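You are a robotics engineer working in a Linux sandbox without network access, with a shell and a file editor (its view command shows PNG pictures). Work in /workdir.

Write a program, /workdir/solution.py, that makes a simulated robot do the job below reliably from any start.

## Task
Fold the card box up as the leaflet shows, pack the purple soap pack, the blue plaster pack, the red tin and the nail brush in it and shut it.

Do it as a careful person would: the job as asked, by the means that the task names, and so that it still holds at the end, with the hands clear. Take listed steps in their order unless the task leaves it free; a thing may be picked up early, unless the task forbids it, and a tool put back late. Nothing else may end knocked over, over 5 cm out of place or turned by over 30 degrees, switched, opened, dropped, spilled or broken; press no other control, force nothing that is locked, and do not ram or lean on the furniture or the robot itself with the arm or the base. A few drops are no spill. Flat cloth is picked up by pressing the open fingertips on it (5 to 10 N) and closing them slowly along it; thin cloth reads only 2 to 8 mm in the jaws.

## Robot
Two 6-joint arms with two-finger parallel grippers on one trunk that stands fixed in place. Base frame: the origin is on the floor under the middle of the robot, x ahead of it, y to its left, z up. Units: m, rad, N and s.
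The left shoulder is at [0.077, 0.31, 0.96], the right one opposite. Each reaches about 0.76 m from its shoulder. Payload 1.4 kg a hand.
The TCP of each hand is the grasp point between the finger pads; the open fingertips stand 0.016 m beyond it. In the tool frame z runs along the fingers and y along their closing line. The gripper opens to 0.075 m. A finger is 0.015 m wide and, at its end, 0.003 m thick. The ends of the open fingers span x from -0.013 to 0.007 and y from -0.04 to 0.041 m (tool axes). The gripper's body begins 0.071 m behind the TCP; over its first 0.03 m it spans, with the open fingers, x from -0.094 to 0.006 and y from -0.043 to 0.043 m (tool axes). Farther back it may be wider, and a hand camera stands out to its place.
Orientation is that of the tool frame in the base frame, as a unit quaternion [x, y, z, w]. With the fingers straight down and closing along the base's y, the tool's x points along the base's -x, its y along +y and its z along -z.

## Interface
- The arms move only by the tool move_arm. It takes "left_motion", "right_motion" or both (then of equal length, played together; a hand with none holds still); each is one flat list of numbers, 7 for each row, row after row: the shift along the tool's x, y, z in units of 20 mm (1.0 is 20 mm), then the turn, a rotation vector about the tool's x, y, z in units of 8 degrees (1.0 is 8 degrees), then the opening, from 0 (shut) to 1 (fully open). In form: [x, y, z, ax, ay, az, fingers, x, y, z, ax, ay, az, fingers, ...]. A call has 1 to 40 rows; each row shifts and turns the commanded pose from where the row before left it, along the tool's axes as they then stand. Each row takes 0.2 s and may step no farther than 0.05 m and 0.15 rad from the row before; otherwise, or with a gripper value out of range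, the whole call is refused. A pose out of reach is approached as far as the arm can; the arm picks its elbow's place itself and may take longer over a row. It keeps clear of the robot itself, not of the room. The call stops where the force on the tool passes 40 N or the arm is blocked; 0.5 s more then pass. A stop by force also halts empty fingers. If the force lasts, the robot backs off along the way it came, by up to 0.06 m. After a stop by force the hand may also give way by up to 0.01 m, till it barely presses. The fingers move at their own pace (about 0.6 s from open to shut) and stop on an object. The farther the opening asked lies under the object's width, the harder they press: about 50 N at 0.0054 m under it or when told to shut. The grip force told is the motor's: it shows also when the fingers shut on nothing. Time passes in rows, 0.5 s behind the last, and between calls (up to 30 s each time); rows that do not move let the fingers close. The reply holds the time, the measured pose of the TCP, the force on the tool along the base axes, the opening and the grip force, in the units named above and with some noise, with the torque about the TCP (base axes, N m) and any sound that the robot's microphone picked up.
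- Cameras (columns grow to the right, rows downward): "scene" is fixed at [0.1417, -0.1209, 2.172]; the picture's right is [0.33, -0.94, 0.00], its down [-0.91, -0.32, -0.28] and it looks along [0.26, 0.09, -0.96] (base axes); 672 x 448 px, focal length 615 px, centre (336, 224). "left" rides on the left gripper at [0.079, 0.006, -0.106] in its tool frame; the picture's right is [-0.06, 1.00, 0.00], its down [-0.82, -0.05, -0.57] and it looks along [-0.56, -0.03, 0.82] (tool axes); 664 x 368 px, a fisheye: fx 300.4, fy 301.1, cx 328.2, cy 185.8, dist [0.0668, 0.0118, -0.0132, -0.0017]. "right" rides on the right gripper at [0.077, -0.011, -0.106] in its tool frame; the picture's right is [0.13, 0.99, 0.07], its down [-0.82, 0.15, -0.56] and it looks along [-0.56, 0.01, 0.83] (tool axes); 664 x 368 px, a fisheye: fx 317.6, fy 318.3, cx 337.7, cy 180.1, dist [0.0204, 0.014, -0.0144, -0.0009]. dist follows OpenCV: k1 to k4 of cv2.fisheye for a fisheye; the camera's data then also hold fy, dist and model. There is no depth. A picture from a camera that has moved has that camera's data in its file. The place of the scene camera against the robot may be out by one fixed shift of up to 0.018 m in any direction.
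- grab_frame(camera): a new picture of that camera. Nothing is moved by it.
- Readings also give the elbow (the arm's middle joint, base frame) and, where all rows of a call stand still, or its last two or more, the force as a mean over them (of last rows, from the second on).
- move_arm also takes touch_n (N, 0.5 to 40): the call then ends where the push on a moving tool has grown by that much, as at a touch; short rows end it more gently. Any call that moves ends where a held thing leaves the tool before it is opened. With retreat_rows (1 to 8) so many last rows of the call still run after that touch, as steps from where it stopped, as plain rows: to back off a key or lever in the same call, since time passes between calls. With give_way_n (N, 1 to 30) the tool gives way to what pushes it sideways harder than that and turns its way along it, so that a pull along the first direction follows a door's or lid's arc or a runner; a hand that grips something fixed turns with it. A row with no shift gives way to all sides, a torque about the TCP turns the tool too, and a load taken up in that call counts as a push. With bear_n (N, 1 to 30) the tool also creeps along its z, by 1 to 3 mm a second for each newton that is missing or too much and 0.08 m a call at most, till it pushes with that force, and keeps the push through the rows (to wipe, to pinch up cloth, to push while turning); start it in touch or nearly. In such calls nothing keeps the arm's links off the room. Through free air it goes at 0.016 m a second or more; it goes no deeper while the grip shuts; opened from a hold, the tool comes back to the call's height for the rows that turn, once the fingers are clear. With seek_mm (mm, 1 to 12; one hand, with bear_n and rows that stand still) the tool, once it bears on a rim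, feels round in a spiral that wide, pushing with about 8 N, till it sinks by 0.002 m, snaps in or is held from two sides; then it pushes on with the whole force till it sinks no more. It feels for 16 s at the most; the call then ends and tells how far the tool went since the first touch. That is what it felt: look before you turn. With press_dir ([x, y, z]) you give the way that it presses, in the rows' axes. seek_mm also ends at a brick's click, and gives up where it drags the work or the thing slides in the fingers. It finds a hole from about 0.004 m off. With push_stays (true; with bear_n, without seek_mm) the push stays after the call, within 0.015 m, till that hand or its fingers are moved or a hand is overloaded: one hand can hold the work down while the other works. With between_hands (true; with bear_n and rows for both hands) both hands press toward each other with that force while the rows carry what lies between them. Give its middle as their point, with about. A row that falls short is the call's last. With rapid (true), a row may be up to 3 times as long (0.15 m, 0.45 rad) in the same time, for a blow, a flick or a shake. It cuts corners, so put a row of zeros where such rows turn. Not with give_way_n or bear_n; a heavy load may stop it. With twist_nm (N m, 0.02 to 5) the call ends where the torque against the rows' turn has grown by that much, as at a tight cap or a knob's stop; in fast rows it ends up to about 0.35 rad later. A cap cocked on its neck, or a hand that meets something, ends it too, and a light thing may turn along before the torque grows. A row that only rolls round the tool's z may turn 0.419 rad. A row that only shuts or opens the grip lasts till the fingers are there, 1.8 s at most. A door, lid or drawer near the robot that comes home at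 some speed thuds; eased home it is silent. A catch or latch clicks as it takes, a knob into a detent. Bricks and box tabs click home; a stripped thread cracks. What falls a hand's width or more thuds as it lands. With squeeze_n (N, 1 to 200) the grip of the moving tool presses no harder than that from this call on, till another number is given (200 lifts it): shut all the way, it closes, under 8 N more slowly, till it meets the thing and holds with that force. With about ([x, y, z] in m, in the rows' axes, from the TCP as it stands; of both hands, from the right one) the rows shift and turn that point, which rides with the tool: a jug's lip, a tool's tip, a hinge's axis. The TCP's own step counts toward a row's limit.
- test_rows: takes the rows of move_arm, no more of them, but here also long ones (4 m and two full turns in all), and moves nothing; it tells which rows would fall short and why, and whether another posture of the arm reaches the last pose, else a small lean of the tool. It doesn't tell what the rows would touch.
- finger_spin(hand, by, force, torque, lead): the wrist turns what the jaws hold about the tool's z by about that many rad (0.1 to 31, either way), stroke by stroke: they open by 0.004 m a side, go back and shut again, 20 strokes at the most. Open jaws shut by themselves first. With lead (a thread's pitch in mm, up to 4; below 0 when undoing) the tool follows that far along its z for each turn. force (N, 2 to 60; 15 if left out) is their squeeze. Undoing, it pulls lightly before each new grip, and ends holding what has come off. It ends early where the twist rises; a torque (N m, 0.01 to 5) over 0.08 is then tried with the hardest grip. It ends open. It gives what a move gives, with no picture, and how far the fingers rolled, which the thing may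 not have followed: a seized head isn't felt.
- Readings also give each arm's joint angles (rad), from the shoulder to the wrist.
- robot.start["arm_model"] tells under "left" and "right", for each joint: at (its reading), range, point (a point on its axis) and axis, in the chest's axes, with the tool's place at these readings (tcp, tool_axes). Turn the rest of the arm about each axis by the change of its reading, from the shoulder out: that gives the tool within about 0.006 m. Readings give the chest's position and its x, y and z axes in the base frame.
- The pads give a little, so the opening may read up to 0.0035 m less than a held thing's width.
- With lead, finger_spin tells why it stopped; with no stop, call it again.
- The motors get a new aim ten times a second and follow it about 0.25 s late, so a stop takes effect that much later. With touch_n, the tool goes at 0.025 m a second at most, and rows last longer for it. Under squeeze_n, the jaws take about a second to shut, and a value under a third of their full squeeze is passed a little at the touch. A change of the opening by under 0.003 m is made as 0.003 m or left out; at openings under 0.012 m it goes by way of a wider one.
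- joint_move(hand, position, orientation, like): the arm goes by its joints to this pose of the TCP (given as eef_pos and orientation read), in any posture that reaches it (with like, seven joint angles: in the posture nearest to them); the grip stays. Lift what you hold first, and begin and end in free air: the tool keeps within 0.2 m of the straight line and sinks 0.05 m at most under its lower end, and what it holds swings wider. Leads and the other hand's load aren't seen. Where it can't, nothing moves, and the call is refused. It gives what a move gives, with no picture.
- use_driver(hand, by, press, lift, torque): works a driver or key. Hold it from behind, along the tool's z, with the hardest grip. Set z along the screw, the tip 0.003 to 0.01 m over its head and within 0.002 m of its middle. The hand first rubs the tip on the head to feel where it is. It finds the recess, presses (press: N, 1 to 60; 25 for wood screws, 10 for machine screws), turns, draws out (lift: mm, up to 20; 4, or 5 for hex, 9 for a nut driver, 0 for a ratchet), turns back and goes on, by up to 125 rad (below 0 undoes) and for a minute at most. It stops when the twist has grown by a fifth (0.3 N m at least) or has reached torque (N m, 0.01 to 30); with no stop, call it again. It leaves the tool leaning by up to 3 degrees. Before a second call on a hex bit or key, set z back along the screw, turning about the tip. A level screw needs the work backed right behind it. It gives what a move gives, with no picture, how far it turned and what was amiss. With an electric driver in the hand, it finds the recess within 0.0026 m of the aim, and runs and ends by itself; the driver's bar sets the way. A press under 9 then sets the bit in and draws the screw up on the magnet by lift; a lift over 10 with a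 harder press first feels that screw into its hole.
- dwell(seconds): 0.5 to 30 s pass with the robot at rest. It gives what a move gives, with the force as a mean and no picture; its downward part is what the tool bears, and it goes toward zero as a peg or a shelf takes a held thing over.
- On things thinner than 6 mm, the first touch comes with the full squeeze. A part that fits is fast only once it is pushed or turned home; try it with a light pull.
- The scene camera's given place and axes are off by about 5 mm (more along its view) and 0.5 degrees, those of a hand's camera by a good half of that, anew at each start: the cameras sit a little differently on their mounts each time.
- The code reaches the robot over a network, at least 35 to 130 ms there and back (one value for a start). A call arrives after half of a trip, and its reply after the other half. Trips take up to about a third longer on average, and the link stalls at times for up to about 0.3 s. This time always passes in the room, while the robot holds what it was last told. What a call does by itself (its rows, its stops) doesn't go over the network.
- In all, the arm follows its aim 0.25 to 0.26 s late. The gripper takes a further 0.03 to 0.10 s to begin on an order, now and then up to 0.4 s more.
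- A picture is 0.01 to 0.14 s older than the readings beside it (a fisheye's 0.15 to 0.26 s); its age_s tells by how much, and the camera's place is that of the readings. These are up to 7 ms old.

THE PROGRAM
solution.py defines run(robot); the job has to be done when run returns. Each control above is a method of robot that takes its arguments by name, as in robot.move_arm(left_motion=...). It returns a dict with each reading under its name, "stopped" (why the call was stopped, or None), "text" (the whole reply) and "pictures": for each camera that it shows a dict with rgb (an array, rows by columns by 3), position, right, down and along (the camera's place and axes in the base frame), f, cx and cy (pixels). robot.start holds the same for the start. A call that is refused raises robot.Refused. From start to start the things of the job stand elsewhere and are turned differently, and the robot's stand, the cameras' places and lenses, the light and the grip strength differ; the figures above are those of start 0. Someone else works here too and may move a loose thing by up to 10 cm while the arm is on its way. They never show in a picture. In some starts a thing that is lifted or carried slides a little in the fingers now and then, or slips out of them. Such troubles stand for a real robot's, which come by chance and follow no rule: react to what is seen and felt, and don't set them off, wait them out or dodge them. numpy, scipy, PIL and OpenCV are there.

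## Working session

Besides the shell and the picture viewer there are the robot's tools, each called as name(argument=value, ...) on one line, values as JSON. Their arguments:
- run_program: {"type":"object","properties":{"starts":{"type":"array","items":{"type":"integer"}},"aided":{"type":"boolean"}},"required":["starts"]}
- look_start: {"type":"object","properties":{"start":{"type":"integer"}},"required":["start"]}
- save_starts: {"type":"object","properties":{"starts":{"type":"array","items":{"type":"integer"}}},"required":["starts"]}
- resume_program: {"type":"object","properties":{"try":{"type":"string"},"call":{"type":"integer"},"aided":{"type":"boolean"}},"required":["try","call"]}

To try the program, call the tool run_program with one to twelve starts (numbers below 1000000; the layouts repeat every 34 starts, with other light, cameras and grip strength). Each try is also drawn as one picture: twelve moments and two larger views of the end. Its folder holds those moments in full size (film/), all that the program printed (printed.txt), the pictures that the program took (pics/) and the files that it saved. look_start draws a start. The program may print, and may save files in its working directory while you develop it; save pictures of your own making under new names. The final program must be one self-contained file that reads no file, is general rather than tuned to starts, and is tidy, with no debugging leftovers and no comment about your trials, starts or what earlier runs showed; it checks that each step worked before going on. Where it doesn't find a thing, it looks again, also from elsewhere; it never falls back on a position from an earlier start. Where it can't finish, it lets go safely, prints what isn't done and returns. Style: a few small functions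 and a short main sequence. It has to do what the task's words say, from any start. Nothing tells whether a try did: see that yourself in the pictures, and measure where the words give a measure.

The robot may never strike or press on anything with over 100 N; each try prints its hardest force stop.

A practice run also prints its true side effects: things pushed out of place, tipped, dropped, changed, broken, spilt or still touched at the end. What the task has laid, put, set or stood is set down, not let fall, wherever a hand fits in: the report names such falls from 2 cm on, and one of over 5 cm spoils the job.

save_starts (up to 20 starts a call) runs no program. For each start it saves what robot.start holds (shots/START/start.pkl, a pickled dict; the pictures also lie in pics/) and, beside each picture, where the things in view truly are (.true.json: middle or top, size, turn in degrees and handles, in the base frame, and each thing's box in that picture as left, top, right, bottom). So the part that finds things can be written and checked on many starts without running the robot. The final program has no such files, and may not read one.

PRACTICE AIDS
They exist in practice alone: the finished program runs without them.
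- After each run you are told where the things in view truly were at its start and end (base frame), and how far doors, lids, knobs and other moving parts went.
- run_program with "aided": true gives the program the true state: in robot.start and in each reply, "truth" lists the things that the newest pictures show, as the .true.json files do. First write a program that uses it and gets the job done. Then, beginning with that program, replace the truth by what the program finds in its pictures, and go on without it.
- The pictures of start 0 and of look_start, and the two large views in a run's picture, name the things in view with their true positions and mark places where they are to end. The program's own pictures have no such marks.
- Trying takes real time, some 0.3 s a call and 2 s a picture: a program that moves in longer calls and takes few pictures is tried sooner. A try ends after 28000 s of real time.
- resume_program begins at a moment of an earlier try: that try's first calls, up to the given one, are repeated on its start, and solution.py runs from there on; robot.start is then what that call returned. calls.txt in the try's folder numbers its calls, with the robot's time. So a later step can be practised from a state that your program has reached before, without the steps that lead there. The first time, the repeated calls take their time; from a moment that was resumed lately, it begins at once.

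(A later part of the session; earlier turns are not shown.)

```bash
cd /workdir/dev; cat src/75_pack.py; cat aid.py; cat b.py
```

```text
# ---------------------------------------------------------------- packing

SLOTS = {"nail brush": (-32, 46, 0), "tin": (52, 42, 0), "plaster pack": (38, -28, 0), "soap pack": (-42, -20, 90)}  # x, y and turn in the box
GENTLE = 8  # N of squeeze
HANDY = 490  # how far from a shoulder a thing can be taken from straight above
APART = 45  # mm that a thing has to lie off the blank


def handy(points):
    return np.min([length((points - shoulder(side))[..., :2]) for side in SIDE], axis=0) < HANDY


def plan_carry(bench, item, goals, place, askew):
    """A plan, for the blank at this place, to bring an item to the first of these goals that can be reached; or None.
    The jaws may come askew by some angles, since they turn the item as they shut."""
    others = [other for other in bench.items if other is not item]
    tops = np.concatenate([card_points(bench.frames())] + [carry(inverse(place), other.top()) for other in others])
    turns = [(yaw, 0) for yaw in range(0, 360, 20)] if item.name == "tin" else list(product((0, 180), askew))
    yaw, off, lean, sway = np.array([(*how, lean, sway) for how, lean, sway in product(turns, range(-70, 71, 10), (-8, 0, 8))]).T
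    holds = shift(z=7 + 30 * abs(sin(sway))) @ turn(X, sway) @ shift(z=6) @ turn(-Y, lean) @ shift(z=-6) @ DOWN
    picks = inverse(place) @ item.place @ turn(Z, yaw + off) @ holds
    fingers = carry(place @ picks, np.outer((0.5, -0.5), item.wide * Y))
    cramped = np.maximum(12 - np.min([other.distance(fingers) for other in others], axis=(0, 2)), 0)
    score = np.array([bench.rate(arm, picks[:, None], [{}], place) for arm in bench.arms])
    order = np.argsort(abs(lean) / 10 + abs(sway) / 3 + abs(off) / 3 + 2 * cramped - score, axis=None)
    for a, k in zip(*np.unravel_index(order[score.flat[order] > 2], score.shape)):
        arm, drops = bench.arms[a], goals @ holds[k]
        for drop in drops[bench.rate(arm, drops[:, None], [{}], place) > CLEAR][:8]:
            line = between(picks[k], drop, 9)
            near = length(tops[:, None, :2] - line[:, :2, 3]) < 50 + length((line[1] - line[0])[:2, 3])
            way = np.array([picks[k], *shift(z=(tops[:, 2:] * near).max(0) + 14) @ line, drop, picks[k] @ shift(z=-95)])
            if bench.rate(arm, way[None], [{}], place)[0] > 2:
                return Plan(AMPLE, arm, inverse(holds[k]), way, None)
    return None


def set_down(bench, item, goals, askew=(0,)):
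    """Pick an item up, after a close look at it, and set it down at one of these goals in the blank's frame."""
    for looked in (False, True):
        plan = plan_carry(bench, item, goals, bench.place, askew)
        if not plan:
            raise Trouble(f"no hand can carry the {item.name}")
        arm = plan.arm
        bench.park(arm.other)
        bench.travel(arm, bench.place @ plan.way[-1], item.wide)
        if not looked:
            bench.look(arm)
            if not item.measure(bench.views[:1], stacked(bench.place, bench.angles)):
                item.place = None
                raise Trouble(f"the {item.name} isn't where it was")
    pick, *flight, drop, _ = bench.place @ plan.way
    arm.move(step(shift(z=TALL + 5) @ pick, item.wide), pace=15)
    arm.settle()
    arm.move(step(pick, item.wide), pace=10)
    arm.settle()
    arm.grip(0, GENTLE)
    item.place = None
    for path, pace in (([step(tip, 0) for tip in flight], 20), ([step(drop, 0, -Z)], 8)):
        if abs(arm.width - item.size[1]) > 12:
            raise Trouble(f"the {item.name} is not in the hand")
        arm.settle()
        arm.move(*path, pace=pace)
    item.place = drop @ plan.option
    arm.grip(arm.width + 9)
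    arm.move(step(shift(z=65) @ drop, arm.jaw), pace=14)


def set_aside(bench, item, places):
    """Put an item where it is easy to take, well away from the blank in these places."""
    spots = carry(bench.table.edge, ground((200, 0, 0), (200, 560), 20)).reshape(-1, 3)
    room = [bench.table.margin(spots), bench.table.distance(spots) - 40, spots[:, 0] - PLATE[0] - 40]
    spots = spots[handy(spots) & (np.min(room + [other.distance(spots) - 20 for other in bench.items if other is not item], axis=0) > 55)]
    gaps = np.min([card_distance(spots, panel_frames(place, {})) for place in (*places, bench.home())], axis=0)
    order = np.argsort(length(spots - item.place[:3, 3]) / 5 - np.minimum(gaps, 180))
    spots = spots[order[gaps[order] > APART + 45]][::3]
    goals = inverse(bench.place) @ shift(*spots.T)[:, None] @ turn(Z, range(0, 360, 30))
    set_down(bench, item, goals.reshape(-1, 4, 4), range(-36, 37, 12))


def clear_table(bench, places):
    """Set aside what lies too near to the blank in these places."""
    for item in bench.items:
        if not item.packed and min(card_distance(item.top(), bench.frames(place=place)).min() for place in places) < APART:
            set_aside(bench, item, places)


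def slots(item):
    x, y, yaw = SLOTS[item.name]
    return shift(x, y, HALF) @ turn(Z, yaw + np.arange(0, 360, 30 if item.name == "tin" else 180))


def pack(bench, item):
    """Put an item into the box. What lies far off is fetched nearer first, and the box is slid to where all of it can be put in."""
    loose = [other for other in bench.items if not other.packed]

    def suits(place):
        return AMPLE * all(plan_carry(bench, other, slots(other), place, (0,)) for other in loose)

    stand_level(bench)
    for other in loose:
        if not handy(other.place[:3, 3]) and not plan_carry(bench, other, slots(other), bench.place, (0,)):
            set_aside(bench, other, [bench.place])
    if not suits(bench.place):
        slide(bench, bench.better_place(suits))
    set_down(bench, item, slots(item))
    item.packed = True

# ======== dev layer
import pickle,sys,base64,traceback,time
class Tap:
    def __init__(s,robot): s._r=robot;s.start=robot.start;s.Refused=robot.Refused;s.log=[dict(name='start',kw={},r=s._strip(robot.start))];s.truth={};s.age={};s._t(robot.start)
    def _strip(s,r): return {k:({c:{a:b for a,b in p.items() if a!='rgb'} for c,p in v.items()} if k=='pictures' else v) for k,v in r.items()}
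    def _t(s,r):
        s.fresh=r.get('truth',[]);s.time=r.get('time_s') or s.__dict__.get('time',0)
        for t in s.fresh: n=t['name'].replace('card box ','');s.truth[n]=t;s.age[n]=len(s.log)
    def __getattr__(s,n):
        def f(**kw):
            r=getattr(s._r,n)(**kw);s.log.append(dict(name=n,kw=kw,r=s._strip(r)));s._t(r)
            if n!='grab_frame':
              for l in r['text'].split('\n'):
                if l and not l.startswith(('left_','right_','chest','time_s','stops so far','left joints allow','right joints allow')): print(f'   >> #{NO()}',l[:160])
            return r
        return f
np.set_printoptions(suppress=True,precision=1,linewidth=220)
TN={'front':'front wall','rim':'wall top','inner':'inner wall','back':'back wall','lid':'lid','flap':'lid flap'}
for s,n in((1,'right'),(-1,'left')): TN.update({('side',s):n+' side',('wing',s):n+' lid wing',('ear',s,1):n+' back ear',('ear',s,-1):n+' front ear'})
IN={'soap pack':'purple soap pack','plaster pack':'blue plaster pack','tin':'red tin','nail brush':'nail brush'}
def SH(n): return n[:2] if isinstance(n,str) else n.name[:4] if isinstance(n,Item) else n[0][0]+''.join('+-'[v<0] for v in n[1:]) if isinstance(n,tuple) else str(n)
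def NO(): return len(TAP.log)-1+CALL0
def I(v): return ','.join(str(int(round(x))) for x in v)
def YAW(p): return atan(p[1,0],p[0,0])
def PL(p): return f'{I(p[:2,3])}/{YAW(p):.0f}'
def true_angles(): return {k:TAP.truth[v]['now'] for k,v in TN.items() if v in TAP.truth}
def box_true():
    t=TAP.truth['card box'];now={k:v for k,v in TAP.truth.items() if TAP.age[k]>=len(TAP.log)-3}
    P={'left side':(-96.6,0),'right side':(96.6,0),'front wall':(0,-81.6),'back wall':(0,81.6)}
    a=np.array([(0,0)]+[P[k] for k in P if k in now]);c=1000*np.array([t['centre']]+[now[k]['pivot'] for k in P if k in now]);w=np.r_[.01,np.ones(len(a)-1)][:,None]
    x=least_squares(lambda x:np.r_[(w*(carry(shift(x[0],x[1])@turn(Z,x[2]),np.c_[a,0*a[:,0]])-c)[:,:2]).ravel(),x[2]-t['yaw']],[*c[0,:2],t['yaw']]).x
    return shift(x[0],x[1],BENCH.place[2,3])@turn(Z,x[2])
LAST={};QUIET=('travel','lift','find_flat','<listcomp>');CALL0=0;OFFSET=None;SNAPS={};LOOKS=[];STAGE=0;RESUME=None;STOP=99;CHEAT=1
def state(full=False):
    if 'card box' not in TAP.truth: return f'#{NO()}'
    t=TAP.truth['card box'];now=dict(box=f"{I(1000*np.array(t['centre'][:2]))}/{t['yaw']:.0f}"+(f"t{t['tilt']}" if t['tilt'] else ''),**{SH(k):int(round(v)) for k,v in true_angles().items()})
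    for k,v in IN.items():
        if v in TAP.truth and not full: t=TAP.truth[v];now[k[:4]]=f"{I(1000*np.array(t['centre']))}/{t['yaw']:.0f}"+(f"t{t['tilt']}" if t.get('tilt') else '')
    out=' '.join(f'{k}={v}' for k,v in now.items() if (v if full else LAST.get(k,0)!=v));LAST.update(now);return f'#{NO()} '+out
def WRAP(owner,name):
    def deco(f):
        g=getattr(owner,name) if owner else globals()[name]
        def h(*a,**k): return f(g,*a,**k)
        h.__name__=name
        setattr(owner,name,h) if owner else globals().__setitem__(name,h)
    return deco
def WHO():
    f=sys._getframe(1)
    while f.f_code.co_name in ('move','h','_','together','send','play','WHO'): f=f.f_back
    return f.f_code.co_name
@WRAP(None,'play')
def _(g,p,**k):
    who=WHO()
    try: g(p,**k)
    finally:
        B=inverse(BENCH.place);st=state()
        if who not in QUIET or '=' in st:
            o=f"  {who} {st}"
            for a in p:
                T=B@a.pose;o+=f" |{a.side[0]} {I(T[:3,3])} e{I((T-B@a.target)[:3,3])} F{I(B[:3,:3]@a.push())} w{a.width:.1f}"
            print(o)
@WRAP(Bench,'choose')
def _(g,b,*a,**k):
    t=time.time();r=g(b,*a,**k);print(' chose',WHO(),r.arm.side[0],*map(SH,r.option),f'sc{r.score:.0f}','' if r.pin is None else 'pin '+I(r.pin[:3,3]),f'{time.time()-t:.0f}s');return r
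@WRAP(None,'slide')
def _(g,b,p): print(' SLIDE',PL(b.place),'>',PL(p));g(b,p)
@WRAP(None,'set_aside')
def _(g,b,it,p): print(' ASIDE',SH(it),PL(it.place));g(b,it,p)
@WRAP(Bench,'look')
def _(g,b,arm,*ch):
    global OFFSET
    p0,a0=b.place,dict(b.angles);t=time.process_time();g(b,arm,*ch);T=true_angles();o='';tp=None
    if 'card box' in TAP.truth:
        if OFFSET is None: OFFSET=b.place@inverse(box_true())
        tp=OFFSET@box_true();d=inverse(tp)@b.place;T['tilt']=TAP.truth['card box']['tilt'];tilt=T.pop('tilt')
        bad=[f'{SH(k)}={b.angles[k]:.0f}({v:.0f})' for k,v in T.items() if abs(b.angles[k]-v)>4.5]+['TILT']*((tilt>8)!=b.angles['tilt'])
        o=('BAD ' if length(d[:2,3])>6+.6*tilt or any(abs(b.angles[k]-v)>8 for k,v in T.items()) else '')+f'err {I(d[:2,3])}/{YAW(d):.1f} '+' '.join(bad)
    print(f' look {state()} moved {PL(inverse(p0)@b.place)} z{b.place[2,3]:.1f}',*(f'{SH(k)}~{b.angles[k]:.0f}' for k in ch if b.angles[k]),o,f'{time.process_time()-t:.0f}s')
    LOOKS.append(dict(call=len(TAP.log)-1,no=NO(),poses=[v.pose for v in b.views],p0=p0,a0=a0,changed=ch,p1=b.place,a1=dict(b.angles),T=T|{'tilt':tilt} if tp is not None else T,tp=tp))
    if CHEAT: b.angles|={k:v for k,v in T.items() if abs(b.angles[k]-v)>8}
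def snapshot(b):
    return dict(stage=STAGE,call=NO(),offset=OFFSET,place=b.place,angles=dict(b.angles),scene=b.scene,table=dict(vars(b.table)),truth=dict(TAP.truth),
        extra={k:v for k,v in vars(b).items() if k not in ('robot','arms','place','angles','scene','table','items','views')},
        items=[{k:v for k,v in vars(i).items() if k!='test'} for i in b.items],arms=[{k:v for k,v in vars(a).items() if k not in('robot','other','reply')} for a in b.arms])
@WRAP(None,'survey')
def _(g,b):
    global BENCH,CALL0,OFFSET;BENCH=b
    if not RESUME: g(b);print('SURVEY',state(),PL(b.place),'edge',PL(b.table.edge),'leaflet',PL(b.table.leaflet));return
    S=RESUME;CALL0,OFFSET=S['call'],S['offset'];b.place,b.angles,b.scene=S['place'],S['angles'],S['scene'];b.table=Table.__new__(Table);vars(b.table).update(S['table']);vars(b).update(S['extra'])
    TAP.truth=S['truth']|TAP.truth;TAP.age=dict.fromkeys(S['truth'],-99)|TAP.age
    for o,d in zip(b.items+b.arms,S['items']+S['arms']): vars(o).update(d)
    for a in b.arms: a.read(TAP.start)
    v=View(TAP.grab_frame(camera='scene')['pictures']['scene'])
    if length((v.pose-b.scene)[:3,3])>45:
        F=stacked(b.place,b.angles);x=adjust([v],lambda x:([v.pose@nudge(x[:3],x[3:])],F),np.repeat((20.,2),3),(30,16,8,4,2))[0];b.scene=v.pose@nudge(x[:3],x[3:])
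    print('RESUMED',state(True),agreement([b.snap(None)],b.place,b.angles))
class Done(BaseException): pass
@WRAP(None,'until')
def _(g,b,done,task,stroke,*args):
    global STAGE;STAGE+=1
    if RESUME and STAGE<RESUME['stage']: return
    def d():
        r=done()
        if not r:
            SNAPS[NO()]=pickle.dumps(snapshot(b));print(f'STAGE {STAGE}',stroke.__name__,*map(SH,args),f't{TAP.time:.0f}',state(True))
            if STAGE>STOP: raise Done
        return r
    g(b,d,task,stroke,*args)
_run=run
def run(robot):
    global TAP
    TAP=Tap(robot)
    try: _run(TAP)
    except Done: pass
    except Exception: print('CRASH',[(f.name,f.lineno) for f in traceback.extract_tb(sys.exc_info()[2]) if f.name not in 'h_'][-5:],repr(sys.exc_info()[1])[:200])
    finally:
        print(f'END t{TAP.time:.0f}',state(True))
        pickle.dump(TAP.log,open('log.pkl','wb'));pickle.dump((SNAPS,LOOKS),open('state.pkl','wb'));print(' '*3000)
"""build: b.py [run call] [stop=N] [stage=N] [file.py]"""
import sys,glob,pickle,base64
s=''.join(open(f).read() for f in sorted(glob.glob('/workdir/dev/src/[1-7]*.py')));A=sys.argv[1:]
if A!=['final']:
    s+=open('/workdir/dev/aid.py').read();n=[a for a in A if a.isdigit() or '_' in a]
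    if n:
        d=glob.glob(f'/workdir/runs/{n[0]}*')[0];S=pickle.load(open(d+'/state.pkl','rb'))[0]
        s+=f'RESUME=pickle.loads(base64.b64decode({base64.b64encode(S[int(n[1])])!r}))\n';print(d.split('/')[-1],n[1])
    for a in A:
        if a.startswith('stop='): s+=f'STOP={a[5:]}\n'
        if a.startswith('stage='): s+=f'RESUME["stage"]={a[6:]}\n'
        if a.endswith('.py'): s+=open('/workdir/dev/'+a).read()
compile(s,'s','exec');open('/workdir/solution.py','w').write(s)
```

```bash
cd /workdir/dev; cat src/10_kin.py src/20_card.py src/30_arm.py
```

```text
from collections import namedtuple
from contextlib import suppress
from functools import partial
from itertools import product

import cv2
import numpy as np
from scipy.ndimage import gaussian_filter
from scipy.optimize import least_squares
from scipy.spatial.transform import Rotation


class Trouble(Exception):
    """A step went wrong."""


# ---------------------------------------------------------------- poses (mm, degrees; single or stacked)

X, Y, Z = np.eye(3)
DOWN = np.diag([-1.0, 1.0, -1.0, 1.0])


def sin(degrees):
    return np.sin(np.radians(degrees))


def cos(degrees):
    return np.cos(np.radians(degrees))


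def atan(y, x):
    return np.degrees(np.arctan2(y, x))


def length(v):
    return np.linalg.norm(v, axis=-1)


def unit(v):
    return v / (length(v)[..., None] + 1e-12)


def shift(x=0.0, y=0.0, z=0.0):
    out = np.tile(np.eye(4), np.broadcast(x, y, z).shape + (1, 1))
    out[..., 0, 3], out[..., 1, 3], out[..., 2, 3] = x, y, z
    return out


def turn(axis, degrees):
    cross, angle = np.zeros((4, 4)), np.asarray(degrees, float)[..., None, None]
    cross[[2, 0, 1], [1, 2, 0]] = axis
    cross = cross - cross.T
    return np.eye(4) + sin(angle) * cross + (1 - cos(angle)) * (cross @ cross)


def turn_of(frame):
    return Rotation.from_matrix(frame[:3, :3]).as_rotvec(degrees=True)


def nudge(move, twist):
    return shift(*move) @ turn(unit(twist), length(twist))


def inverse(frame):
    return np.linalg.inv(frame)


def carry(frame, points):
    """Points given in a frame, in that frame's parent."""
    points = np.asarray(points, float)
    origin = frame[..., :3, 3] if points.ndim == 1 else frame[..., None, :3, 3]
    return points @ np.swapaxes(frame[..., :3, :3], -1, -2) + origin


def blend(a, b, share):
    step = inverse(a) @ b
    return a @ nudge(share * step[:3, 3], share * turn_of(step))


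def between(a, b, count=5):
    return np.array([blend(a, b, share) for share in np.linspace(0, 1, count)])


# ---------------------------------------------------------------- arm geometry

SIDE = {"left": 1, "right": -1}
LINKS = [((0, 0, 0), Z), ((20, 0, 0), Y), ((0, 0, 264), Y), ((245, 0, 60), Y), ((0, 0, -74), X), ((0, 0, 0), Z)]
LOW = np.array([-148.0, -88, -88, -178, -88, -118])
HIGH = np.array([148.0, 118, 85, -1, 88, 118])
TIP = shift(z=16)  # the fingertips' frame in the tool frame
FLANGE = shift(-44, 0, -166.3) @ DOWN @ TIP
LENS = (82, 0, -124)  # about where the hand's camera is
JAW = 75.0
BULK = np.array(  # the arm as balls (link, centre, radius); the last three are the fingers
    [(6, x, y, -100, 15) for x in (-82, -44, -6) for y in (-32, 32)]
    + [(6, -44, 0, -135, 31), (6, 45, 0, -131, 12), (6, 88, 0, -133, 24), (6, -50, 0, -65, 12)]
    + [(4, 0, 0, -5, 34), (3, 69, 0, -76, 36), (3, 52, 0, -38, 32), (3, 5, 0, 0, 50)]
    + [(2, x, 0, 60, 39) for x in (200, 150, 100, 50)]
    + [(6, -18, 0, -65, 26), (6, -15, 0, -38, 18), (6, -6, 0, -18, 12)],
    float,
)
RADIUS = BULK[:, 4]


def joints_of(reply, side):
    q, s = np.degrees(reply[side + "_joint angles"]), SIDE[side]
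    return np.array([-s * q[0], q[1], q[3] - 90, q[4] - 90, s * (q[5] - 90), s * q[6]])


def tip_of(reply, side):
    twist = Rotation.from_quat(reply[side + "_orientation"]).as_rotvec(degrees=True)
    return nudge(1000 * np.array(reply[side + "_eef_pos"]), twist) @ TIP


def shoulder(side):
    return np.array([60.0, 300 * SIDE[side], 960])


def link_frames(side, joints):
    """The frames of the six joints and, last, of the fingertips."""
    frame, out = shift(*shoulder(side)), []
    for k, (offset, axis) in enumerate(LINKS):
        frame = frame @ shift(*offset) @ turn(axis, joints[..., k])
        out.append(frame)
    return out + [frame @ FLANGE]


def solve_joints(side, tips):
    """Joint angles for fingertip poses; the arm is stretched toward those out of reach."""
    flange = tips @ inverse(FLANGE)
    x, y, z = np.moveaxis(flange[..., :3, 3] - shoulder(side), -1, 0)
    m = turn(Z, -atan(y, x)) @ flange
    pitch = atan(m[..., 0, 2], m[..., 2, 2])
    out, up = np.hypot(x, y) - 20 + 74 * sin(pitch), z + 74 * cos(pitch)
    span, upper, fore = np.hypot(out, up), 264, np.hypot(245, 60)
    bend = np.degrees(np.arccos(np.clip((span**2 - upper**2 - fore**2) / (2 * upper * fore), -1, 1)))
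    lift = atan(out, up) - atan(fore * sin(bend), upper + fore * cos(bend))
    elbow = bend - atan(245, 60)
    sway, roll = -atan(m[..., 1, 2], length(m[..., 1, :2])), atan(m[..., 1, 0], m[..., 1, 1])
    return np.stack([atan(y, x), lift, elbow, pitch - lift - elbow, sway, roll], axis=-1)


# ---------------------------------------------------------------- the blank
# Its frame: origin in the middle of the bottom, in the card's mid-plane, y toward the lid.

HALF = 1.5  # half the card's thickness
SIDES, WINGS = [("side", 1), ("side", -1)], [("wing", 1), ("wing", -1)]
EARS = [("ear", s, end) for end in (1, -1) for s in (1, -1)]


def mirrored(half):
    return half + [(-x, y) for x, y in half[::-1]]


def cut_pattern():
    """Each panel's parent, a point on its crease, its direction from there and its outline."""
    tabbed = [(37, -187.5), (38, -190.3), (69, -190.3), (70, -187.5), (91, -187.5), (93.5, -139.4)]
    cut = {
        "bottom": (None, (0, 0), X, mirrored([(96.6, -81.6), (96.6, 81.6)])),
        "front": ("bottom", (0, -81.6), -Y, mirrored([(97.8, -132.7), (97.8, -81.6)])),
        "rim": ("front", (0, -132.7), -Y, mirrored([(93.5, -139.4), (93.5, -132.7)])),
        "inner": ("rim", (0, -139.4), -Y, mirrored(tabbed)),
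        "back": ("bottom", (0, 81.6), Y, mirrored([(97.8, 81.6), (97.8, 132.5)])),
        "lid": ("back", (0, 132.5), Y, mirrored([(93, 132.5), (93, 285.6)])),
        "flap": ("lid", (0, 285.6), Y, mirrored([(87.3, 285.6), (75.7, 328.4)])),
    }
    side = np.array([(96.6, -78.3), (147.2, -78.3), (147.2, 78.3), (96.6, 78.3)])
    ear = np.array([(99.5, 78.3), (145.3, 78.3), (145.3, 118.3), (134.8, 137.3), (99.5, 137.3)])
    wing = np.array([(92, 140), (103, 143), (113, 151), (125, 167), (134.9, 186.5), (134.9, 262.8), (92, 279)])
    for s in (1, -1):
        cut["side", s] = ("bottom", (96.6 * s, 0), s * X, side * (s, 1))
        cut["wing", s] = ("lid", (92 * s, 225), s * X, wing * (s, 1))
        for end in (1, -1):
            cut["ear", s, end] = (("side", s), (96.6 * s, 78.3 * end), end * Y, ear * (s, end))
    return cut


CUT = cut_pattern()
PARENT = {name: part[0] for name, part in CUT.items()}
FLAT = dict.fromkeys([*PARENT, "tilt"], 0.0)
LOCKED = dict.fromkeys(["front", *SIDES, *EARS[2:]], 90) | {"rim": 82, "inner": 97}  # with the tabs in their slots
# A crease's frame has x into its panel and z off the card's inner face.
CREASE = {name: shift(*at) @ turn(Z, atan(out[1], out[0])) for name, (_, at, out, _) in CUT.items()}
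HINGE = {name: inverse(CREASE[parent]) @ CREASE[name] for name, parent in PARENT.items() if parent}
OUTLINE = {name: carry(inverse(CREASE[name]), np.pad(part[3], ((0, 0), (0, 1)))) for name, part in CUT.items()}
DEPTH = {name: outline[:, 0].max() for name, outline in OUTLINE.items()} | {"inner": 48.1}
GRID = {name: np.array([(x, y, 0) for x, y in product(*(np.linspace(a, b, int(b - a) // 20 + 2) for a, b in zip(o.min(0), o.max(0)[:2])))])
        for name, o in OUTLINE.items()}


def rolled(name, angle):
    """The pose of the bottom when it is rolled up about this crease."""
    return CREASE[name] @ turn(Y, angle) @ inverse(CREASE[name])


def panel_frames(place, angles):
    """Each panel's frame, for a blank at this place folded by these angles. With a "tilt" of 1 it lies on its lid; it may be held "tipped"."""
    frames = {"bottom": place @ angles.get("tipped", rolled("back", angles.get("tilt", 0) * angles.get("back", 0)))}
    for name, bend in zip(HINGE, turn(-Y, [angles.get(name, 0) for name in HINGE])):
        frames[name] = frames[PARENT[name]] @ HINGE[name] @ bend
    return frames


def card_points(frames):
    """Points all over these panels."""
    return np.concatenate([carry(frame, GRID[name]) for name, frame in frames.items()])


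def card_distance(points, frames):
    """How far each point is from the nearest of these panels."""
    gap = np.full(points.shape[:-1], np.inf)
    for name, frame in frames.items():
        local = carry(inverse(frame), points)
        gap = np.minimum(gap, length(local - np.clip(local, OUTLINE[name].min(0), OUTLINE[name].max(0))))
    return gap - HALF


def springs_to(angle):
    """Where a crease comes to rest after it was bent this far."""
    return 0.635 * angle - 14


def strain(name, angle, rest):
    """The moment (N mm) that holds a crease at this angle."""
    return 0.72 * np.ptp(OUTLINE[name][:, 1]) * np.clip((angle - rest) / (0.5 * rest + 18), -1, 1)


# ---------------------------------------------------------------- moving an arm

STIFFNESS = np.radians([80, 80, 80, 10, 10, 10])  # N m a degree
FRICTION = np.array([0.2, 0.18, 0.77, 0.63, 0.63, 0.5])  # degrees that a joint trails its aim
PLAY = np.array([0.17, 0.07, 0.04, 0.04, 0.05, 0.05])  # degrees that a link trails its motor
FLEX = np.array([0.05, 0.05, 0.05, 0.37, 0.37, 0.37])  # degrees a N m
SAG = np.array([0, 1.4, 0.8, 3.7, 5.7, 0])  # degrees for each metre that a joint holds the hand out


def step(tip, jaw, force=(0, 0, 0), lever=0.0, at=None):
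    """A point of a path; the force is exerted at that point, or that far from the middle along the closing line."""
    return tip, jaw, np.r_[force, np.cross(lever * tip[:3, 1] if at is None else at - tip[:3, 3], force) / 1000]


class Arm:
    """One arm. Its soft joints are aimed ahead by their friction and by the load that is wanted."""

    def __init__(self, robot, side):
        self.robot, self.side, self.other, self.adrift, self.clicks = robot, side, None, True, 0
        self.zero, self.base, self.mount = np.zeros(6), np.eye(4), np.eye(4)  # errors of the readings, the stand and the camera's place
        self.restart(robot.start)
        self.jaw = self.width

    def correct(self, errors):
        self.zero, self.mount = errors[:6], nudge(errors[12:15], errors[15:])
        self.base = nudge(shoulder(self.side) + errors[6:9], errors[9:12]) @ shift(*-shoulder(self.side))

    def read(self, reply):
        self.reply, self.motors, self.width = reply, joints_of(reply, self.side), 1000 * reply[self.side + "_width"]
        self.joints = self.motors + self.slack(self.motors)

    def restart(self, reply):
        self.lead, self.load = np.zeros(6), np.zeros(6)
        self.read(reply)
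        self.aim, self.goal = tip_of(reply, self.side), self.joints

    def tip(self, joints):
        return self.base @ link_frames(self.side, joints + self.zero)[-1]

    @property
    def pose(self):
        return self.tip(self.joints)

    @property
    def target(self):
        return self.tip(self.goal)

    def camera(self, view):
        return self.tip(view.joints) @ view.mount @ self.mount

    def solve(self, tips):
        joints = solve_joints(self.side, inverse(self.base) @ tips) - self.zero
        return joints, np.minimum(np.minimum(joints - LOW, HIGH - joints).min(-1), (joints[..., 2] + 64) / 2)

    def balls(self, joints):
        frames = link_frames(self.side, joints + self.zero)
        return carry(self.base, np.stack([carry(frames[int(b[0])], b[1:4]) for b in BULK], axis=-2))

    def sees(self, joints, points):
        """The share of these points that the hand's camera has in sight past the fingers."""
        x, y, z = np.moveaxis(carry(inverse(self.tip(joints)), points) - LENS, -1, 0)
        return ((abs(atan(-x, z) - 26) < 17) & (atan(abs(y), np.hypot(x, z)) < 50)).mean(-1)

    def levers(self, joints, at=(0, 0, 0)):
        """The joints' torques for each unit of force and moment at this point of the hand."""
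        *frames, tip = link_frames(self.side, joints)
        axes = np.array([frame[:3, :3] @ axis for frame, (_, axis) in zip(frames, LINKS)])
        return np.c_[np.cross(axes, carry(tip, at) - np.array(frames)[:, :3, 3]) / 1000, axes]

    def slack(self, joints):
        """How far the links stand off their motors: by their weight, by the play in the gears and by the load."""
        sag = SAG * self.levers(joints, (-44, 0, -112))[:, 2]
        return -sag - PLAY * np.clip(self.lead / FRICTION, -1, 1) - FLEX * (self.levers(joints) @ self.load)

    def drag(self, joints):
        """The shoulder's friction grows with the weight that it holds out."""
        frames = link_frames(self.side, joints)
        reach = [length((frames[k][:3, 3] - shoulder(self.side))[:2]) - 20 for k in (2, 3, 4, 6)]
        return FRICTION + np.eye(6)[1] * abs(np.dot(reach, (1.2, 0.48, 1.2, 0.34))) / 1000

    def aim_for(self, tip, load):
        joints = self.solve(tip)[0]
        drag = self.drag(joints)
        self.lead = np.clip(self.lead + 10 * (joints - self.goal), np.minimum(-drag, self.lead), np.maximum(drag, self.lead))
        self.goal, self.load = joints, load
        aim = joints - self.slack(joints) + self.lead + self.levers(joints) @ load / STIFFNESS
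        return link_frames(self.side, np.clip(aim, LOW, HIGH))[-1]

    def note(self, reply):
        self.clicks += reply.get("heard", "").count("click")
        cut_short = reply["stopped"] or "out of reach" in reply["text"]
        for arm in (self, self.other):
            (arm.restart if cut_short else arm.read)(reply)
            arm.adrift |= bool(cut_short)
        if cut_short:
            raise Trouble(reply["stopped"] or f"the {self.side} hand fell short")

    def regain(self):
        """Make the commanded pose known again, after a call that was cut short."""
        tool = self.aim @ inverse(TIP)
        self.note(self.robot.joint_move(hand=self.side, position=(tool[:3, 3] / 1000).tolist(),
                                        orientation=Rotation.from_matrix(tool[:3, :3]).as_quat().tolist(),
                                        like=self.reply[self.side + "_joint angles"]))
        self.adrift = False

    def send(self, aims, **options):
        play({self: aims}, **options)

    def move(self, *path, **options):
        together({self: path}, **options)

    def grip(self, jaw, squeeze=200):
        self.send([(self.aim, jaw)] * 3, squeeze_n=squeeze)

    def release(self, back=40, jaw=30):
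        self.jaw = max(self.jaw, self.width)
        self.move(step(self.target, jaw), step(self.target @ shift(z=-back), jaw), pace=8, squeeze_n=200)

    def lift(self, height=70):
        jaw = self.jaw or 30
        self.move(step(self.pose, jaw), step(shift(z=height) @ self.pose, jaw), pace=10)

    def settle(self, within=1.5):
        """Work off what the joints still lack."""
        for _ in range(4):
            if length((self.pose - self.target)[:3, 3]) < within:
                return
            lack, drag = self.goal - self.joints, self.drag(self.goal)
            lead = np.where(np.sign(lack) * self.lead > drag / 2, self.lead + lack, 0.75 * np.sign(lack) * drag)
            self.lead = np.clip(np.where(abs(lack) < 0.08, self.lead, lead), -2 * drag, 2 * drag)
            self.send([(self.aim_for(self.target, self.load), self.jaw)] * 2)

    def insist(self, direction, within=2, tries=8):
        """Push harder in this direction till the fingertips get there."""
        for _ in range(tries):
            lack = (self.target - self.pose)[:3, 3] @ direction
            if lack < within:
                return
            self.move((self.target, self.jaw, self.load + np.r_[direction * min(0.2 * lack + 0.3, 1.5), 0, 0, 0]))

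    def push(self):
        """The force that the fingertips exert, from how far the joints trail."""
        weight = 1 / (self.drag(self.joints) * STIFFNESS)
        torque = (solve_joints(self.side, self.aim) - self.motors - self.lead) * STIFFNESS
        return np.linalg.lstsq(self.levers(self.joints)[:, :3] * weight[:, None], torque * weight, rcond=None)[0]

    def stance(self, points, lean=0, sway=0, roll=0):
        """Fingers down at these points, leaning back toward the shoulder and sideways, and rolled."""
        x, y, z = np.moveaxis(np.asarray(points, float), -1, 0)
        bearing = atan(y - shoulder(self.side)[1], x - shoulder(self.side)[0])
        return shift(x, y, z) @ turn(Z, bearing) @ turn(-Y, lean) @ turn(X, sway) @ turn(Z, roll) @ DOWN


def play(aims, **options):
    """Play equally long lists of (aim, jaw), one for each arm that moves, as rows."""
    rows, first = {arm: [] for arm in aims}, next(iter(aims))
    for point in zip(*aims.values()):
        ways = [TIP @ inverse(arm.aim) @ aim @ inverse(TIP) for arm, (aim, _) in zip(aims, point)]
        count = int(max(max(length(way[:3, 3]) / 45, length(turn_of(way)) / 8) for way in ways)) + 1
        for arm, way, (aim, jaw) in zip(aims, ways, point):
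            marks = between(np.eye(4), way, count + 1)
            for part in inverse(marks[:-1]) @ marks[1:]:
                rows[arm].append([*part[:3, 3] / 20, *turn_of(part) / 8, np.clip(jaw / JAW, 0, 1)])
            arm.aim, arm.jaw = aim, jaw
    for k in range(0, len(rows[first]), 40):
        reply = first.robot.move_arm(**{arm.side + "_motion": np.ravel(rows[arm][k:k + 40]).tolist() for arm in aims}, **options)
        if "left the tool" in (reply["stopped"] or ""):  # also said when card gives way in the jaws: go on
            for arm in (first, first.other):
                arm.aim, arm.adrift = tip_of(reply, arm.side), True
            near = np.argmin([length((aim - first.aim)[:3].ravel() * np.tile((50, 50, 50, 1), 3)) for aim, _ in aims[first]])
            if first.other not in aims and first.other.load.any():
                first.other.send([(first.other.aim_for(first.other.target, first.other.load), first.other.jaw)])
            return play({arm: rest[near:] for arm, rest in aims.items()}, **options)
        first.note(reply)


def together(paths, pace=25, **options):
    """The arms go through their steps in straight lines and in time with each other, pace mm a row."""
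    fine = {arm: [(arm.target, arm.jaw, arm.load)] for arm in paths}
    for steps in zip(*paths.values()):
        count = 0
        for way, (tip, jaw, _) in zip(fine.values(), steps):
            gap = inverse(way[-1][0]) @ tip
            count = max(count, length(gap[:3, 3]) / pace, abs(jaw - way[-1][1]) / pace, length(turn_of(gap)) / min(6, pace))
        for way, (tip, jaw, load) in zip(fine.values(), steps):
            tip0, jaw0, load0 = way[-1]
            way += [(blend(tip0, tip, k), jaw0 + k * (jaw - jaw0), load0 + k * (load - load0)) for k in np.linspace(0, 1, int(count) + 2)[1:]]
    for arm, way in fine.items():
        if arm.solve(np.array([tip for tip, _, _ in way[1:]]))[1].min() < -5.5:
            raise Trouble(f"out of the {arm.side} hand's reach")
    play({arm: [(arm.aim_for(tip, load), jaw) for tip, jaw, load in way[1:] + way[-1:]] for arm, way in fine.items()}, **options)
```

```bash
cd /workdir/dev; cat src/60_bench.py src/70_handle.py
```

```text
# ---------------------------------------------------------------- the two arms at the table

TUCKED = np.array([0.0, 0, 5, -12, 0, 0])  # hand drawn in and up
PARKED = np.array([38.0, 0, 0, 0, -20, -80])  # from there, out of the way with the camera on the table's middle
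PLATE = (180, np.inf, 895)  # front and top of what the arms stand on
SPAN = 620  # how far out to the sides the arms may go
STANCES = np.array(sorted(product((5, 20, 35, 50, 60), (-40, -20, 0, 20, 40), range(-105, 106, 35)),  # lean, sway and roll of a pinning hand
                          key=lambda stance: length(np.divide(stance, (20, 20, 100)))))
CLEAR, AMPLE = 5.0, 14.0  # mm of room (or thirds of a degree to a joint's end) that do, and that are plenty
Plan = namedtuple("Plan", "score arm option way pin")


class Bench:
    """The arms, and what is known of the blank and the table."""

    def __init__(self, robot):
        self.robot, self.arms = robot, [Arm(robot, side) for side in SIDE]
        self.arms[0].other, self.arms[1].other = self.arms[::-1]
        self.place, self.angles, self.latched = shift(420, -60, 740), dict(FLAT), False
        self.table, self.scene, self.items, self.views = None, None, [Item(name) for name in KINDS], []

    def snap(self, arm):
        """A view from this arm's hand, or with None from the scene camera."""
        camera = arm.side if arm else "scene"
        view = View(self.robot.grab_frame(camera=camera)["pictures"][camera])
        if arm:
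            view.joints, view.mount = arm.joints, inverse(link_frames(arm.side, arm.motors)[-1]) @ view.pose
            view.pose = arm.camera(view)
        elif self.scene is not None:
            view.pose = self.scene
        return view

    def look(self, arm, *changed):
        """Find the blank's place, as this hand has it, and its angles; those of the changed creases may be far from what is expected."""
        self.robot.dwell(seconds=0.5)
        self.views = [self.snap(owner) for owner in (arm, arm.other, None)]
        fixed, place = LOCKED if self.latched else {}, shift(z=HALF + (self.table.edge - self.place)[2, 3]) @ self.place
        self.place, self.angles = track(self.views, place, self.angles | fixed, changed, fixed)

    def frames(self, state=None, place=np.eye(4)):
        return panel_frames(place, self.angles | (state or {}))

    def clicks(self):
        return sum(arm.clicks for arm in self.arms)

    def lid_arm(self):
        return max(self.arms, key=lambda arm: SIDE[arm.side] * self.place[1, 1])

    def home(self):
        """Where most steps are easy: in the middle, with the lid turned a little toward the robot."""
        side = SIDE[self.lid_arm().side]
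        return shift(420, -60 * side, self.place[2, 3]) @ turn(Z, 90 - 80 * side)

    def room(self, arm, joints, place, state=None, fingers=True, avoid=None):
        """The least room round the arm in these postures: to the table, the robot, the card and the balls to avoid."""
        count = len(RADIUS) - 3 * (not fingers)
        balls, radius = arm.balls(joints)[..., :count, :], RADIUS[:count]
        raised = {k: f for k, f in self.frames(state).items() if carry(f, OUTLINE[k])[:, 2].max() > 6}
        gaps = [card_distance(carry(inverse(place), balls), raised), self.table.distance(balls), SPAN - abs(balls[..., 1]),
                balls[..., 2] - place[2, 3] + 30 * (np.arange(count) >= len(RADIUS) - 3), length(np.maximum(balls - PLATE, 0)),
                length((balls - shoulder(arm.side))[..., :2]) - 70 + np.maximum(balls[..., 2] - 1060, 0),
                length((balls - shoulder(arm.other.side))[..., :2]) - 130]
        if avoid is not None:
            gaps.append((length(balls[..., None, None, :] - avoid.reshape(-1, len(RADIUS), 3)) - RADIUS).min((-1, -2)) - 15)
        return (np.min(gaps, axis=0) - radius).min(-1)

    def rate(self, arm, ways, states, place, **checks):
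        """The room that each way (poses in the blank's frame, one for each state of the card, further ones for the first) leaves this arm."""
        joints, margin = arm.solve(place @ ways)
        score = np.minimum(3 * margin.min(-1), AMPLE)
        for k, state in zip(range(ways.shape[1]), states + states[:1] * ways.shape[1]):
            ok = score > 0
            if ok.any():
                score[ok] = np.minimum(score[ok], self.room(arm, joints[ok, k], place, state, **checks))
        return score

    def find_pin(self, arm, spots, states, place, avoid=None):
        """The room and the pose for a hand that holds the blank at one of these spots: points to press on, or lists of poses; the first are best."""
        best = 0, None
        for spot in spots:
            if fingers := np.ndim(spot) == 1:
                spot = inverse(place) @ arm.stance(carry(place, (*spot, HALF)[:3]), *STANCES.T)
            tips = np.array(spot)[:, None]
            if self.table.margin((place @ spot[0])[:3, 3]) > 12:
                score = np.minimum(self.rate(arm, np.repeat(tips, len(states), 1), states, place, fingers=fingers, avoid=avoid),
                                   self.rate(arm, shift(z=80 - spot[0][2, 3]) @ tips, [{}], place))
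                k = np.argmax(score - np.linspace(0, 2, len(score)))
                if score[k] > best[0] + 1:
                    best = score[k], spot[k]
                if best[0] > AMPLE - 2:
                    break
        return best

    def choose(self, options, way, states, cost, arms=None, may_slide=True, on=(0, 0, 0), spots=()):
        """The best plan for a stroke, with the points "on" over the table and the other hand holding one of the spots, if any.
        Where nothing suits, the blank is first slid elsewhere."""
        options, arms = list(options), arms or self.arms
        ways, costs = np.array([way(*option) for option in options]), np.array([cost(*option) for option in options])

        def best(place):
            score = np.array([self.rate(arm, ways, states, place, fingers=False) for arm in arms])
            score = np.minimum(score, min(self.table.margin(carry(place, on)).min(), self.table.margin(place[:3, 3]) - 30 * may_slide))
            order = np.argsort(costs - score + 10 * np.maximum(CLEAR - score, 0), axis=None)[:6 if spots else 1]
            plan = Plan(0, *[None] * 4)
            for a, k in zip(*np.unravel_index(order, score.shape)):
                arm, room, pin = arms[a], score[a, k], None
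                if spots and room > plan.score + 2:
                    room, pin = self.find_pin(arm.other, spots, states, place, arm.balls(arm.solve(place @ ways[k])[0]))
                if min(room, score[a, k]) > plan.score + 2:
                    plan = Plan(min(room, score[a, k]), arm, options[k], ways[k], pin)
            return plan

        for _ in range(2 * may_slide):
            if best(self.place).score >= CLEAR:
                break
            slide(self, self.better_place(lambda place: best(place).score))
        plan = best(self.place)
        if not plan.score:
            raise Trouble("no hand gets there")
        return plan

    def better_place(self, score):
        """A place that the blank can be slid to, near home, with a good score."""
        dx, dy, yaw = np.array(list(product(range(-100, 101, 20), range(-180, 181, 30), range(-56, 57, 8)))).T
        places, card = shift(dx, dy) @ self.home() @ turn(Z, yaw), card_points(self.frames())[::3]
        remote = sum(weight * length(carry(places, card) - carry(at, card)).mean(-1) for weight, at in ((2, self.home()), (1, self.place)))
        best = CLEAR, None
        for place in places[np.argsort(remote)]:
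            if self.table.takes(card, between(self.place, place)):
                best = max(best, (score(place), place), key=lambda pair: pair[0])
                if best[0] > AMPLE - 2:
                    break
        if best[1] is None:
            raise Trouble("no place on the table suits")
        return best[1]

    def travel(self, arm, tip, jaw):
        """Go through free air, drawing the hand in as far as that takes."""
        start, end = arm.goal, arm.solve(tip)[0]
        best = None
        for tuck in (0, 0.2, 0.4, 0.7, 1):
            corners = [start, *(j + tuck * (TUCKED - j) * (0, 1, 1, 1, 1, 0) for j in (start, end)), end]
            path = np.concatenate([np.linspace(a, b, int(abs(b - a).max() / 5) + 2)[1:] for a, b in zip(corners, corners[1:])])
            room = self.room(arm, path, self.place, avoid=arm.other.balls(arm.other.joints))
            if best is None or room.min() > best[0] + 2:
                best = room.min(), path
            if room.min() >= min(25, room[0] - 1, room[-1] - 1):
                break
        arm.move(*(step(pose, jaw) for pose in arm.tip(best[1])), pace=45)

    def park(self, *arms):
        for arm in arms or self.arms:
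            rest = TUCKED + PARKED * SIDE[arm.side]
            if abs(arm.goal - rest).max() > 8:
                self.travel(arm, arm.tip(rest), arm.jaw)
            if arm.adrift:
                arm.regain()

    def approach(self, arm, tip, jaw):
        """Bring a hand to this pose over the blank, and see from there that the blank is still in its place."""
        place = self.place
        self.travel(arm, place @ tip, jaw)
        self.look(arm)
        if length(((self.place - place) @ tip)[:3, 3]) > 20:
            raise Trouble("the box has moved")

    def press(self, arm, pin, force=-12 * Z):
        """Bring the shut fingers down to this pose on the blank, and press with this force."""
        if pin is None:
            raise Trouble("no hand gets there")
        card = card_points(self.frames())
        height = card[length(card[:, :2] - pin[:2, 3]) < 25, 2].max(initial=50)
        self.approach(arm, shift(z=height + 30 - pin[2, 3]) @ pin, 2)
        tip = self.place @ pin
        arm.move(step(shift(z=12) @ tip, 2), pace=15)
        arm.move(step(tip, 2), step(tip, 2, self.place[:3, :3] @ force), pace=6)

    def take(self, arm, tip, jaw):
        arm.move(step(tip, jaw), pace=12)
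        arm.grip(0)
        if arm.width < 1:
            raise Trouble("the jaws missed the card")

    def clamp(self, arm, pin):
        self.approach(arm, shift(z=80 - pin[2, 3]) @ pin, 40)
        self.take(arm, self.place @ pin, 40)

    def begin(self, plan, jaw, hold=None):
        """Set the holding hand, if any, and bring the working hand to the last pose of its way, which is where it starts from."""
        if plan.pin is None:
            self.park(plan.arm.other)
        else:
            self.park(plan.arm)
            (hold or self.press)(plan.arm.other, plan.pin)
            self.angles["tilt"] = int(plan.pin[1, 3] > CREASE["back"][1, 3] and self.angles["back"] > 15)
        self.approach(plan.arm, plan.way[-1], jaw)

    def end(self, plan, *changed):
        """Take both hands away and see what has come of a stroke."""
        self.park(plan.arm)
        if plan.pin is not None:
            plan.arm.other.lift()
        self.park()
        self.look(plan.arm, *changed)

    def withdraw(self):
        """Let go and take both hands away, from wherever they are."""
        for arm in self.arms:
            if arm.pose[2, 3] < self.place[2, 3] + 250:
                with suppress(Trouble, self.robot.Refused):
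                    arm.move(step(arm.pose, arm.jaw), step(arm.pose, min(arm.width + 20, JAW)), pace=8)
                    arm.move(step(shift(z=20) @ arm.target @ shift(z=-50), arm.jaw), pace=12)
        for arm in self.arms * 2:
            with suppress(Trouble, self.robot.Refused):
                self.park(arm)


# ---------------------------------------------------------------- handling the blank


def astride(name, along, slant, flip):
    """Poses with the jaws across a crease: inner fingertip at (u, z) from it, that wide open, tilted inward."""
    style = turn(X, slant) @ turn(Z, -90 * flip) @ DOWN
    return lambda u, z, width, tilt: CREASE[name] @ shift(u, along, z) @ turn(-Y, tilt) @ shift(width / 2) @ style


def meet_edge(bench, arm, name, pose, flip, u, width, tilt):
    """Slide the outer fingertip in along the table, to a little short of u from the crease, where it meets the panel's edge and nudges the blank."""
    out = (bench.place @ CREASE[name])[:3, 0]

    def at(back, up, force):
        return step(bench.place @ pose(u + back, up - HALF, -width, tilt), width, force, flip * width / 2)

    arm.move(at(14, 14, 0 * Z))
    arm.move(at(14, 0, 0 * Z), at(14, 0, -3.5 * Z), pace=5)
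    bench.place = shift(z=(arm.pose - arm.target)[2, 3]) @ bench.place
    arm.move(at(12, 0, -0.7 * Z), at(-6, 0, -0.7 * (Z + out)), pace=5)
    arm.insist(-out)
    gone = (carry(arm.pose, flip * width / 2 * Y) - carry(bench.place @ CREASE[name], u * X)) @ out
    bench.place = shift(*gone * out) @ bench.place


def shove(bench, place):
    """Slide the flat blank between two fingertips, one at each end."""
    course, plans = between(np.eye(4), inverse(bench.place) @ place), {}
    for name, arm in (("flap", bench.lid_arm()), ("inner", bench.lid_arm().other)):

        def way(along, slant, flip, tilt):
            pose = astride(name, along, slant, flip)
            return [*(course @ pose(DEPTH[name], -HALF, -50, tilt)), pose(DEPTH[name] + 14, 70, -50, tilt)]

        options = product((-60, 0, 60) if name == "flap" else (-80, 0, 80), range(-45, 46, 15), (1, -1), (-8, -20))
        plans[name] = bench.choose(options, way, [{}] * 6, lambda along, slant, flip, tilt: abs(along) / 25 + abs(slant) / 15 - tilt / 4, [arm], False)
    for plan in plans.values():
        bench.approach(plan.arm, plan.way[-1], 50)
    for name, (_, arm, (along, slant, flip, tilt), _, _) in plans.items():
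        meet_edge(bench, arm, name, astride(name, along, slant, flip), flip, DEPTH[name], 50, tilt)
    paths, places = {}, between(bench.place, shift(z=(bench.place - place)[2, 3]) @ place)
    for name, plan in plans.items():
        tips = places @ inverse(bench.place) @ plan.arm.target
        ahead = unit((tips[-1] - tips[0])[:3, 3])
        paths[plan.arm] = [step(tip, 50, ahead - 1.5 * (Z + (at @ CREASE[name])[:3, 0]), 25 * plan.option[2]) for tip, at in zip(tips, places)]
    together(paths, pace=6)
    bench.place = place
    for name, plan in plans.items():
        plan.arm.move(*(step(shift(*10 * (place @ CREASE[name])[:3, 0] + up * Z) @ plan.arm.target, 50) for up in (2, 70)), pace=10)
    bench.end(plans["flap"])


def clasp(radius, along, slant, flip):
    """The hand's pose, in a panel's frame, when it grips that panel by its faces."""
    return shift(radius, along) @ turn(Y, 90) @ turn(X, slant) @ turn(Z, -90 * flip) @ DOWN


def clears_ears(grip):
    """Whether fingers that grip a side like this fit between its ears."""
    outline = carry(grip, [(x, 0, -h) for h in range(0, 61, 5) for x in (6, -5 - 0.9 * h)])
    return abs(outline[outline[:, 0] < 55, 1]).max() < 68


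class Grasp:
    """A hand that takes one of these panels by its faces, to lead it through the states course(most) for the first of mosts in reach.
    The jaws come turned as for the first state, and fold the panel that far as they shut."""

    def __init__(self, bench, names, bite, alongs, course, mosts=(0,), may_slide=True, **needs):
        self.bench, self.bite, depth = bench, bite, DEPTH[names[0]]

        def ahead(name):
            return self.states[0].get(name, bench.angles[name]) - bench.angles[name]

        def entry(name):
            return shift(depth - bite / 2 / cos(ahead(name))) @ turn(-Y, ahead(name)) @ shift(bite / 2 - depth)

        def way(name, *style):
            tips = np.array([frames[0][name] @ entry(name)] + [later[name] for later in frames[1:]]) @ clasp(depth - bite, *style)
            return [*tips, *(tips[[-1, 0]] @ shift(z=-bite - 25))]

        def fits(name, along, slant, flip):
            eared = any(PARENT[ear] == name and bench.angles[ear] > 45 for ear in EARS)
            return slant * flip <= 50 - ahead(name) / 3 and (not eared or clears_ears(clasp(depth - bite, along, slant, flip)))

        for self.most in mosts:
            self.states = course(self.most)
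            frames = [bench.frames(state) for state in [{}] + self.states]
            options = [o for o in product(names, alongs, range(-80, 81, 10), (1, -1)) if fits(*o)]
            with suppress(*[Trouble] * (self.most != mosts[-1])):
                self.plan = bench.choose(options, way, [{}] + self.states, lambda name, along, slant, flip: abs(slant) / 15 + abs(along) / 50,
                                         may_slide=may_slide and self.most == mosts[-1], **needs)
                break
        self.arm, self.name, self.grip = self.plan.arm, self.plan.option[0], clasp(depth - bite, *self.plan.option[1:])
        jaw = 36 + bite * sin(ahead(self.name)) / cos(ahead(self.name))
        bench.begin(self.plan, jaw)
        bench.take(self.arm, bench.frames(place=bench.place)[self.name] @ entry(self.name) @ self.grip, jaw)

    def lead(self, states, force=0, at=(0, 0, 0)):
        """Lead the panel through these states, pressing this point of the blank on the table."""
        place = self.bench.place
        self.arm.move(*(step(self.bench.frames(state, place)[self.name] @ self.grip, 0, -force * Z, at=carry(place, at)) for state in states), pace=7)

    def unpin(self, state):
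        """Take the other hand away while the blank is held in this state."""
        angles, self.bench.angles = self.bench.angles, self.bench.angles | state
        try:
            self.arm.other.lift()
            self.bench.park(self.arm.other)
        finally:
            self.bench.angles, self.plan = angles, self.plan._replace(pin=None)

    def drop(self, *changed):
        self.arm.release(self.bite + 25)
        self.bench.end(self.plan, *changed)


def slide(bench, place):
    """Bring the blank to another place: by a side wall, if one stands."""
    clear_table(bench, between(bench.place, place))
    walls = [name for name in SIDES if bench.angles[name] > 40]
    if not walls:
        return shove(bench, place)
    stand_level(bench)
    moves = between(np.eye(4), inverse(bench.place) @ place, 4)
    grasp = Grasp(bench, walls, 24, (-40, 0, 40), lambda angle: [dict.fromkeys(walls, angle) | {"tipped": move} for move in moves],
                  (90,) if len(walls) > 1 else (90, 105, 120, 132), may_slide=False)
    grasp.lead(grasp.states)
    bench.place = place
    grasp.drop()


def stand_level(bench):
    """Press the bottom down, if the box has tipped back on its lid."""
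    if bench.angles["tilt"]:
        worker = bench.lid_arm()
        pin = bench.find_pin(worker.other, [(0, 0), (30, 0), (-30, 0)], [{"tilt": 0}], bench.place)[1]
        bench.press(worker.other, pin, -3 * Z)
        bench.angles["tilt"] = 0
        bench.end(Plan(0, worker, None, None, pin))
```

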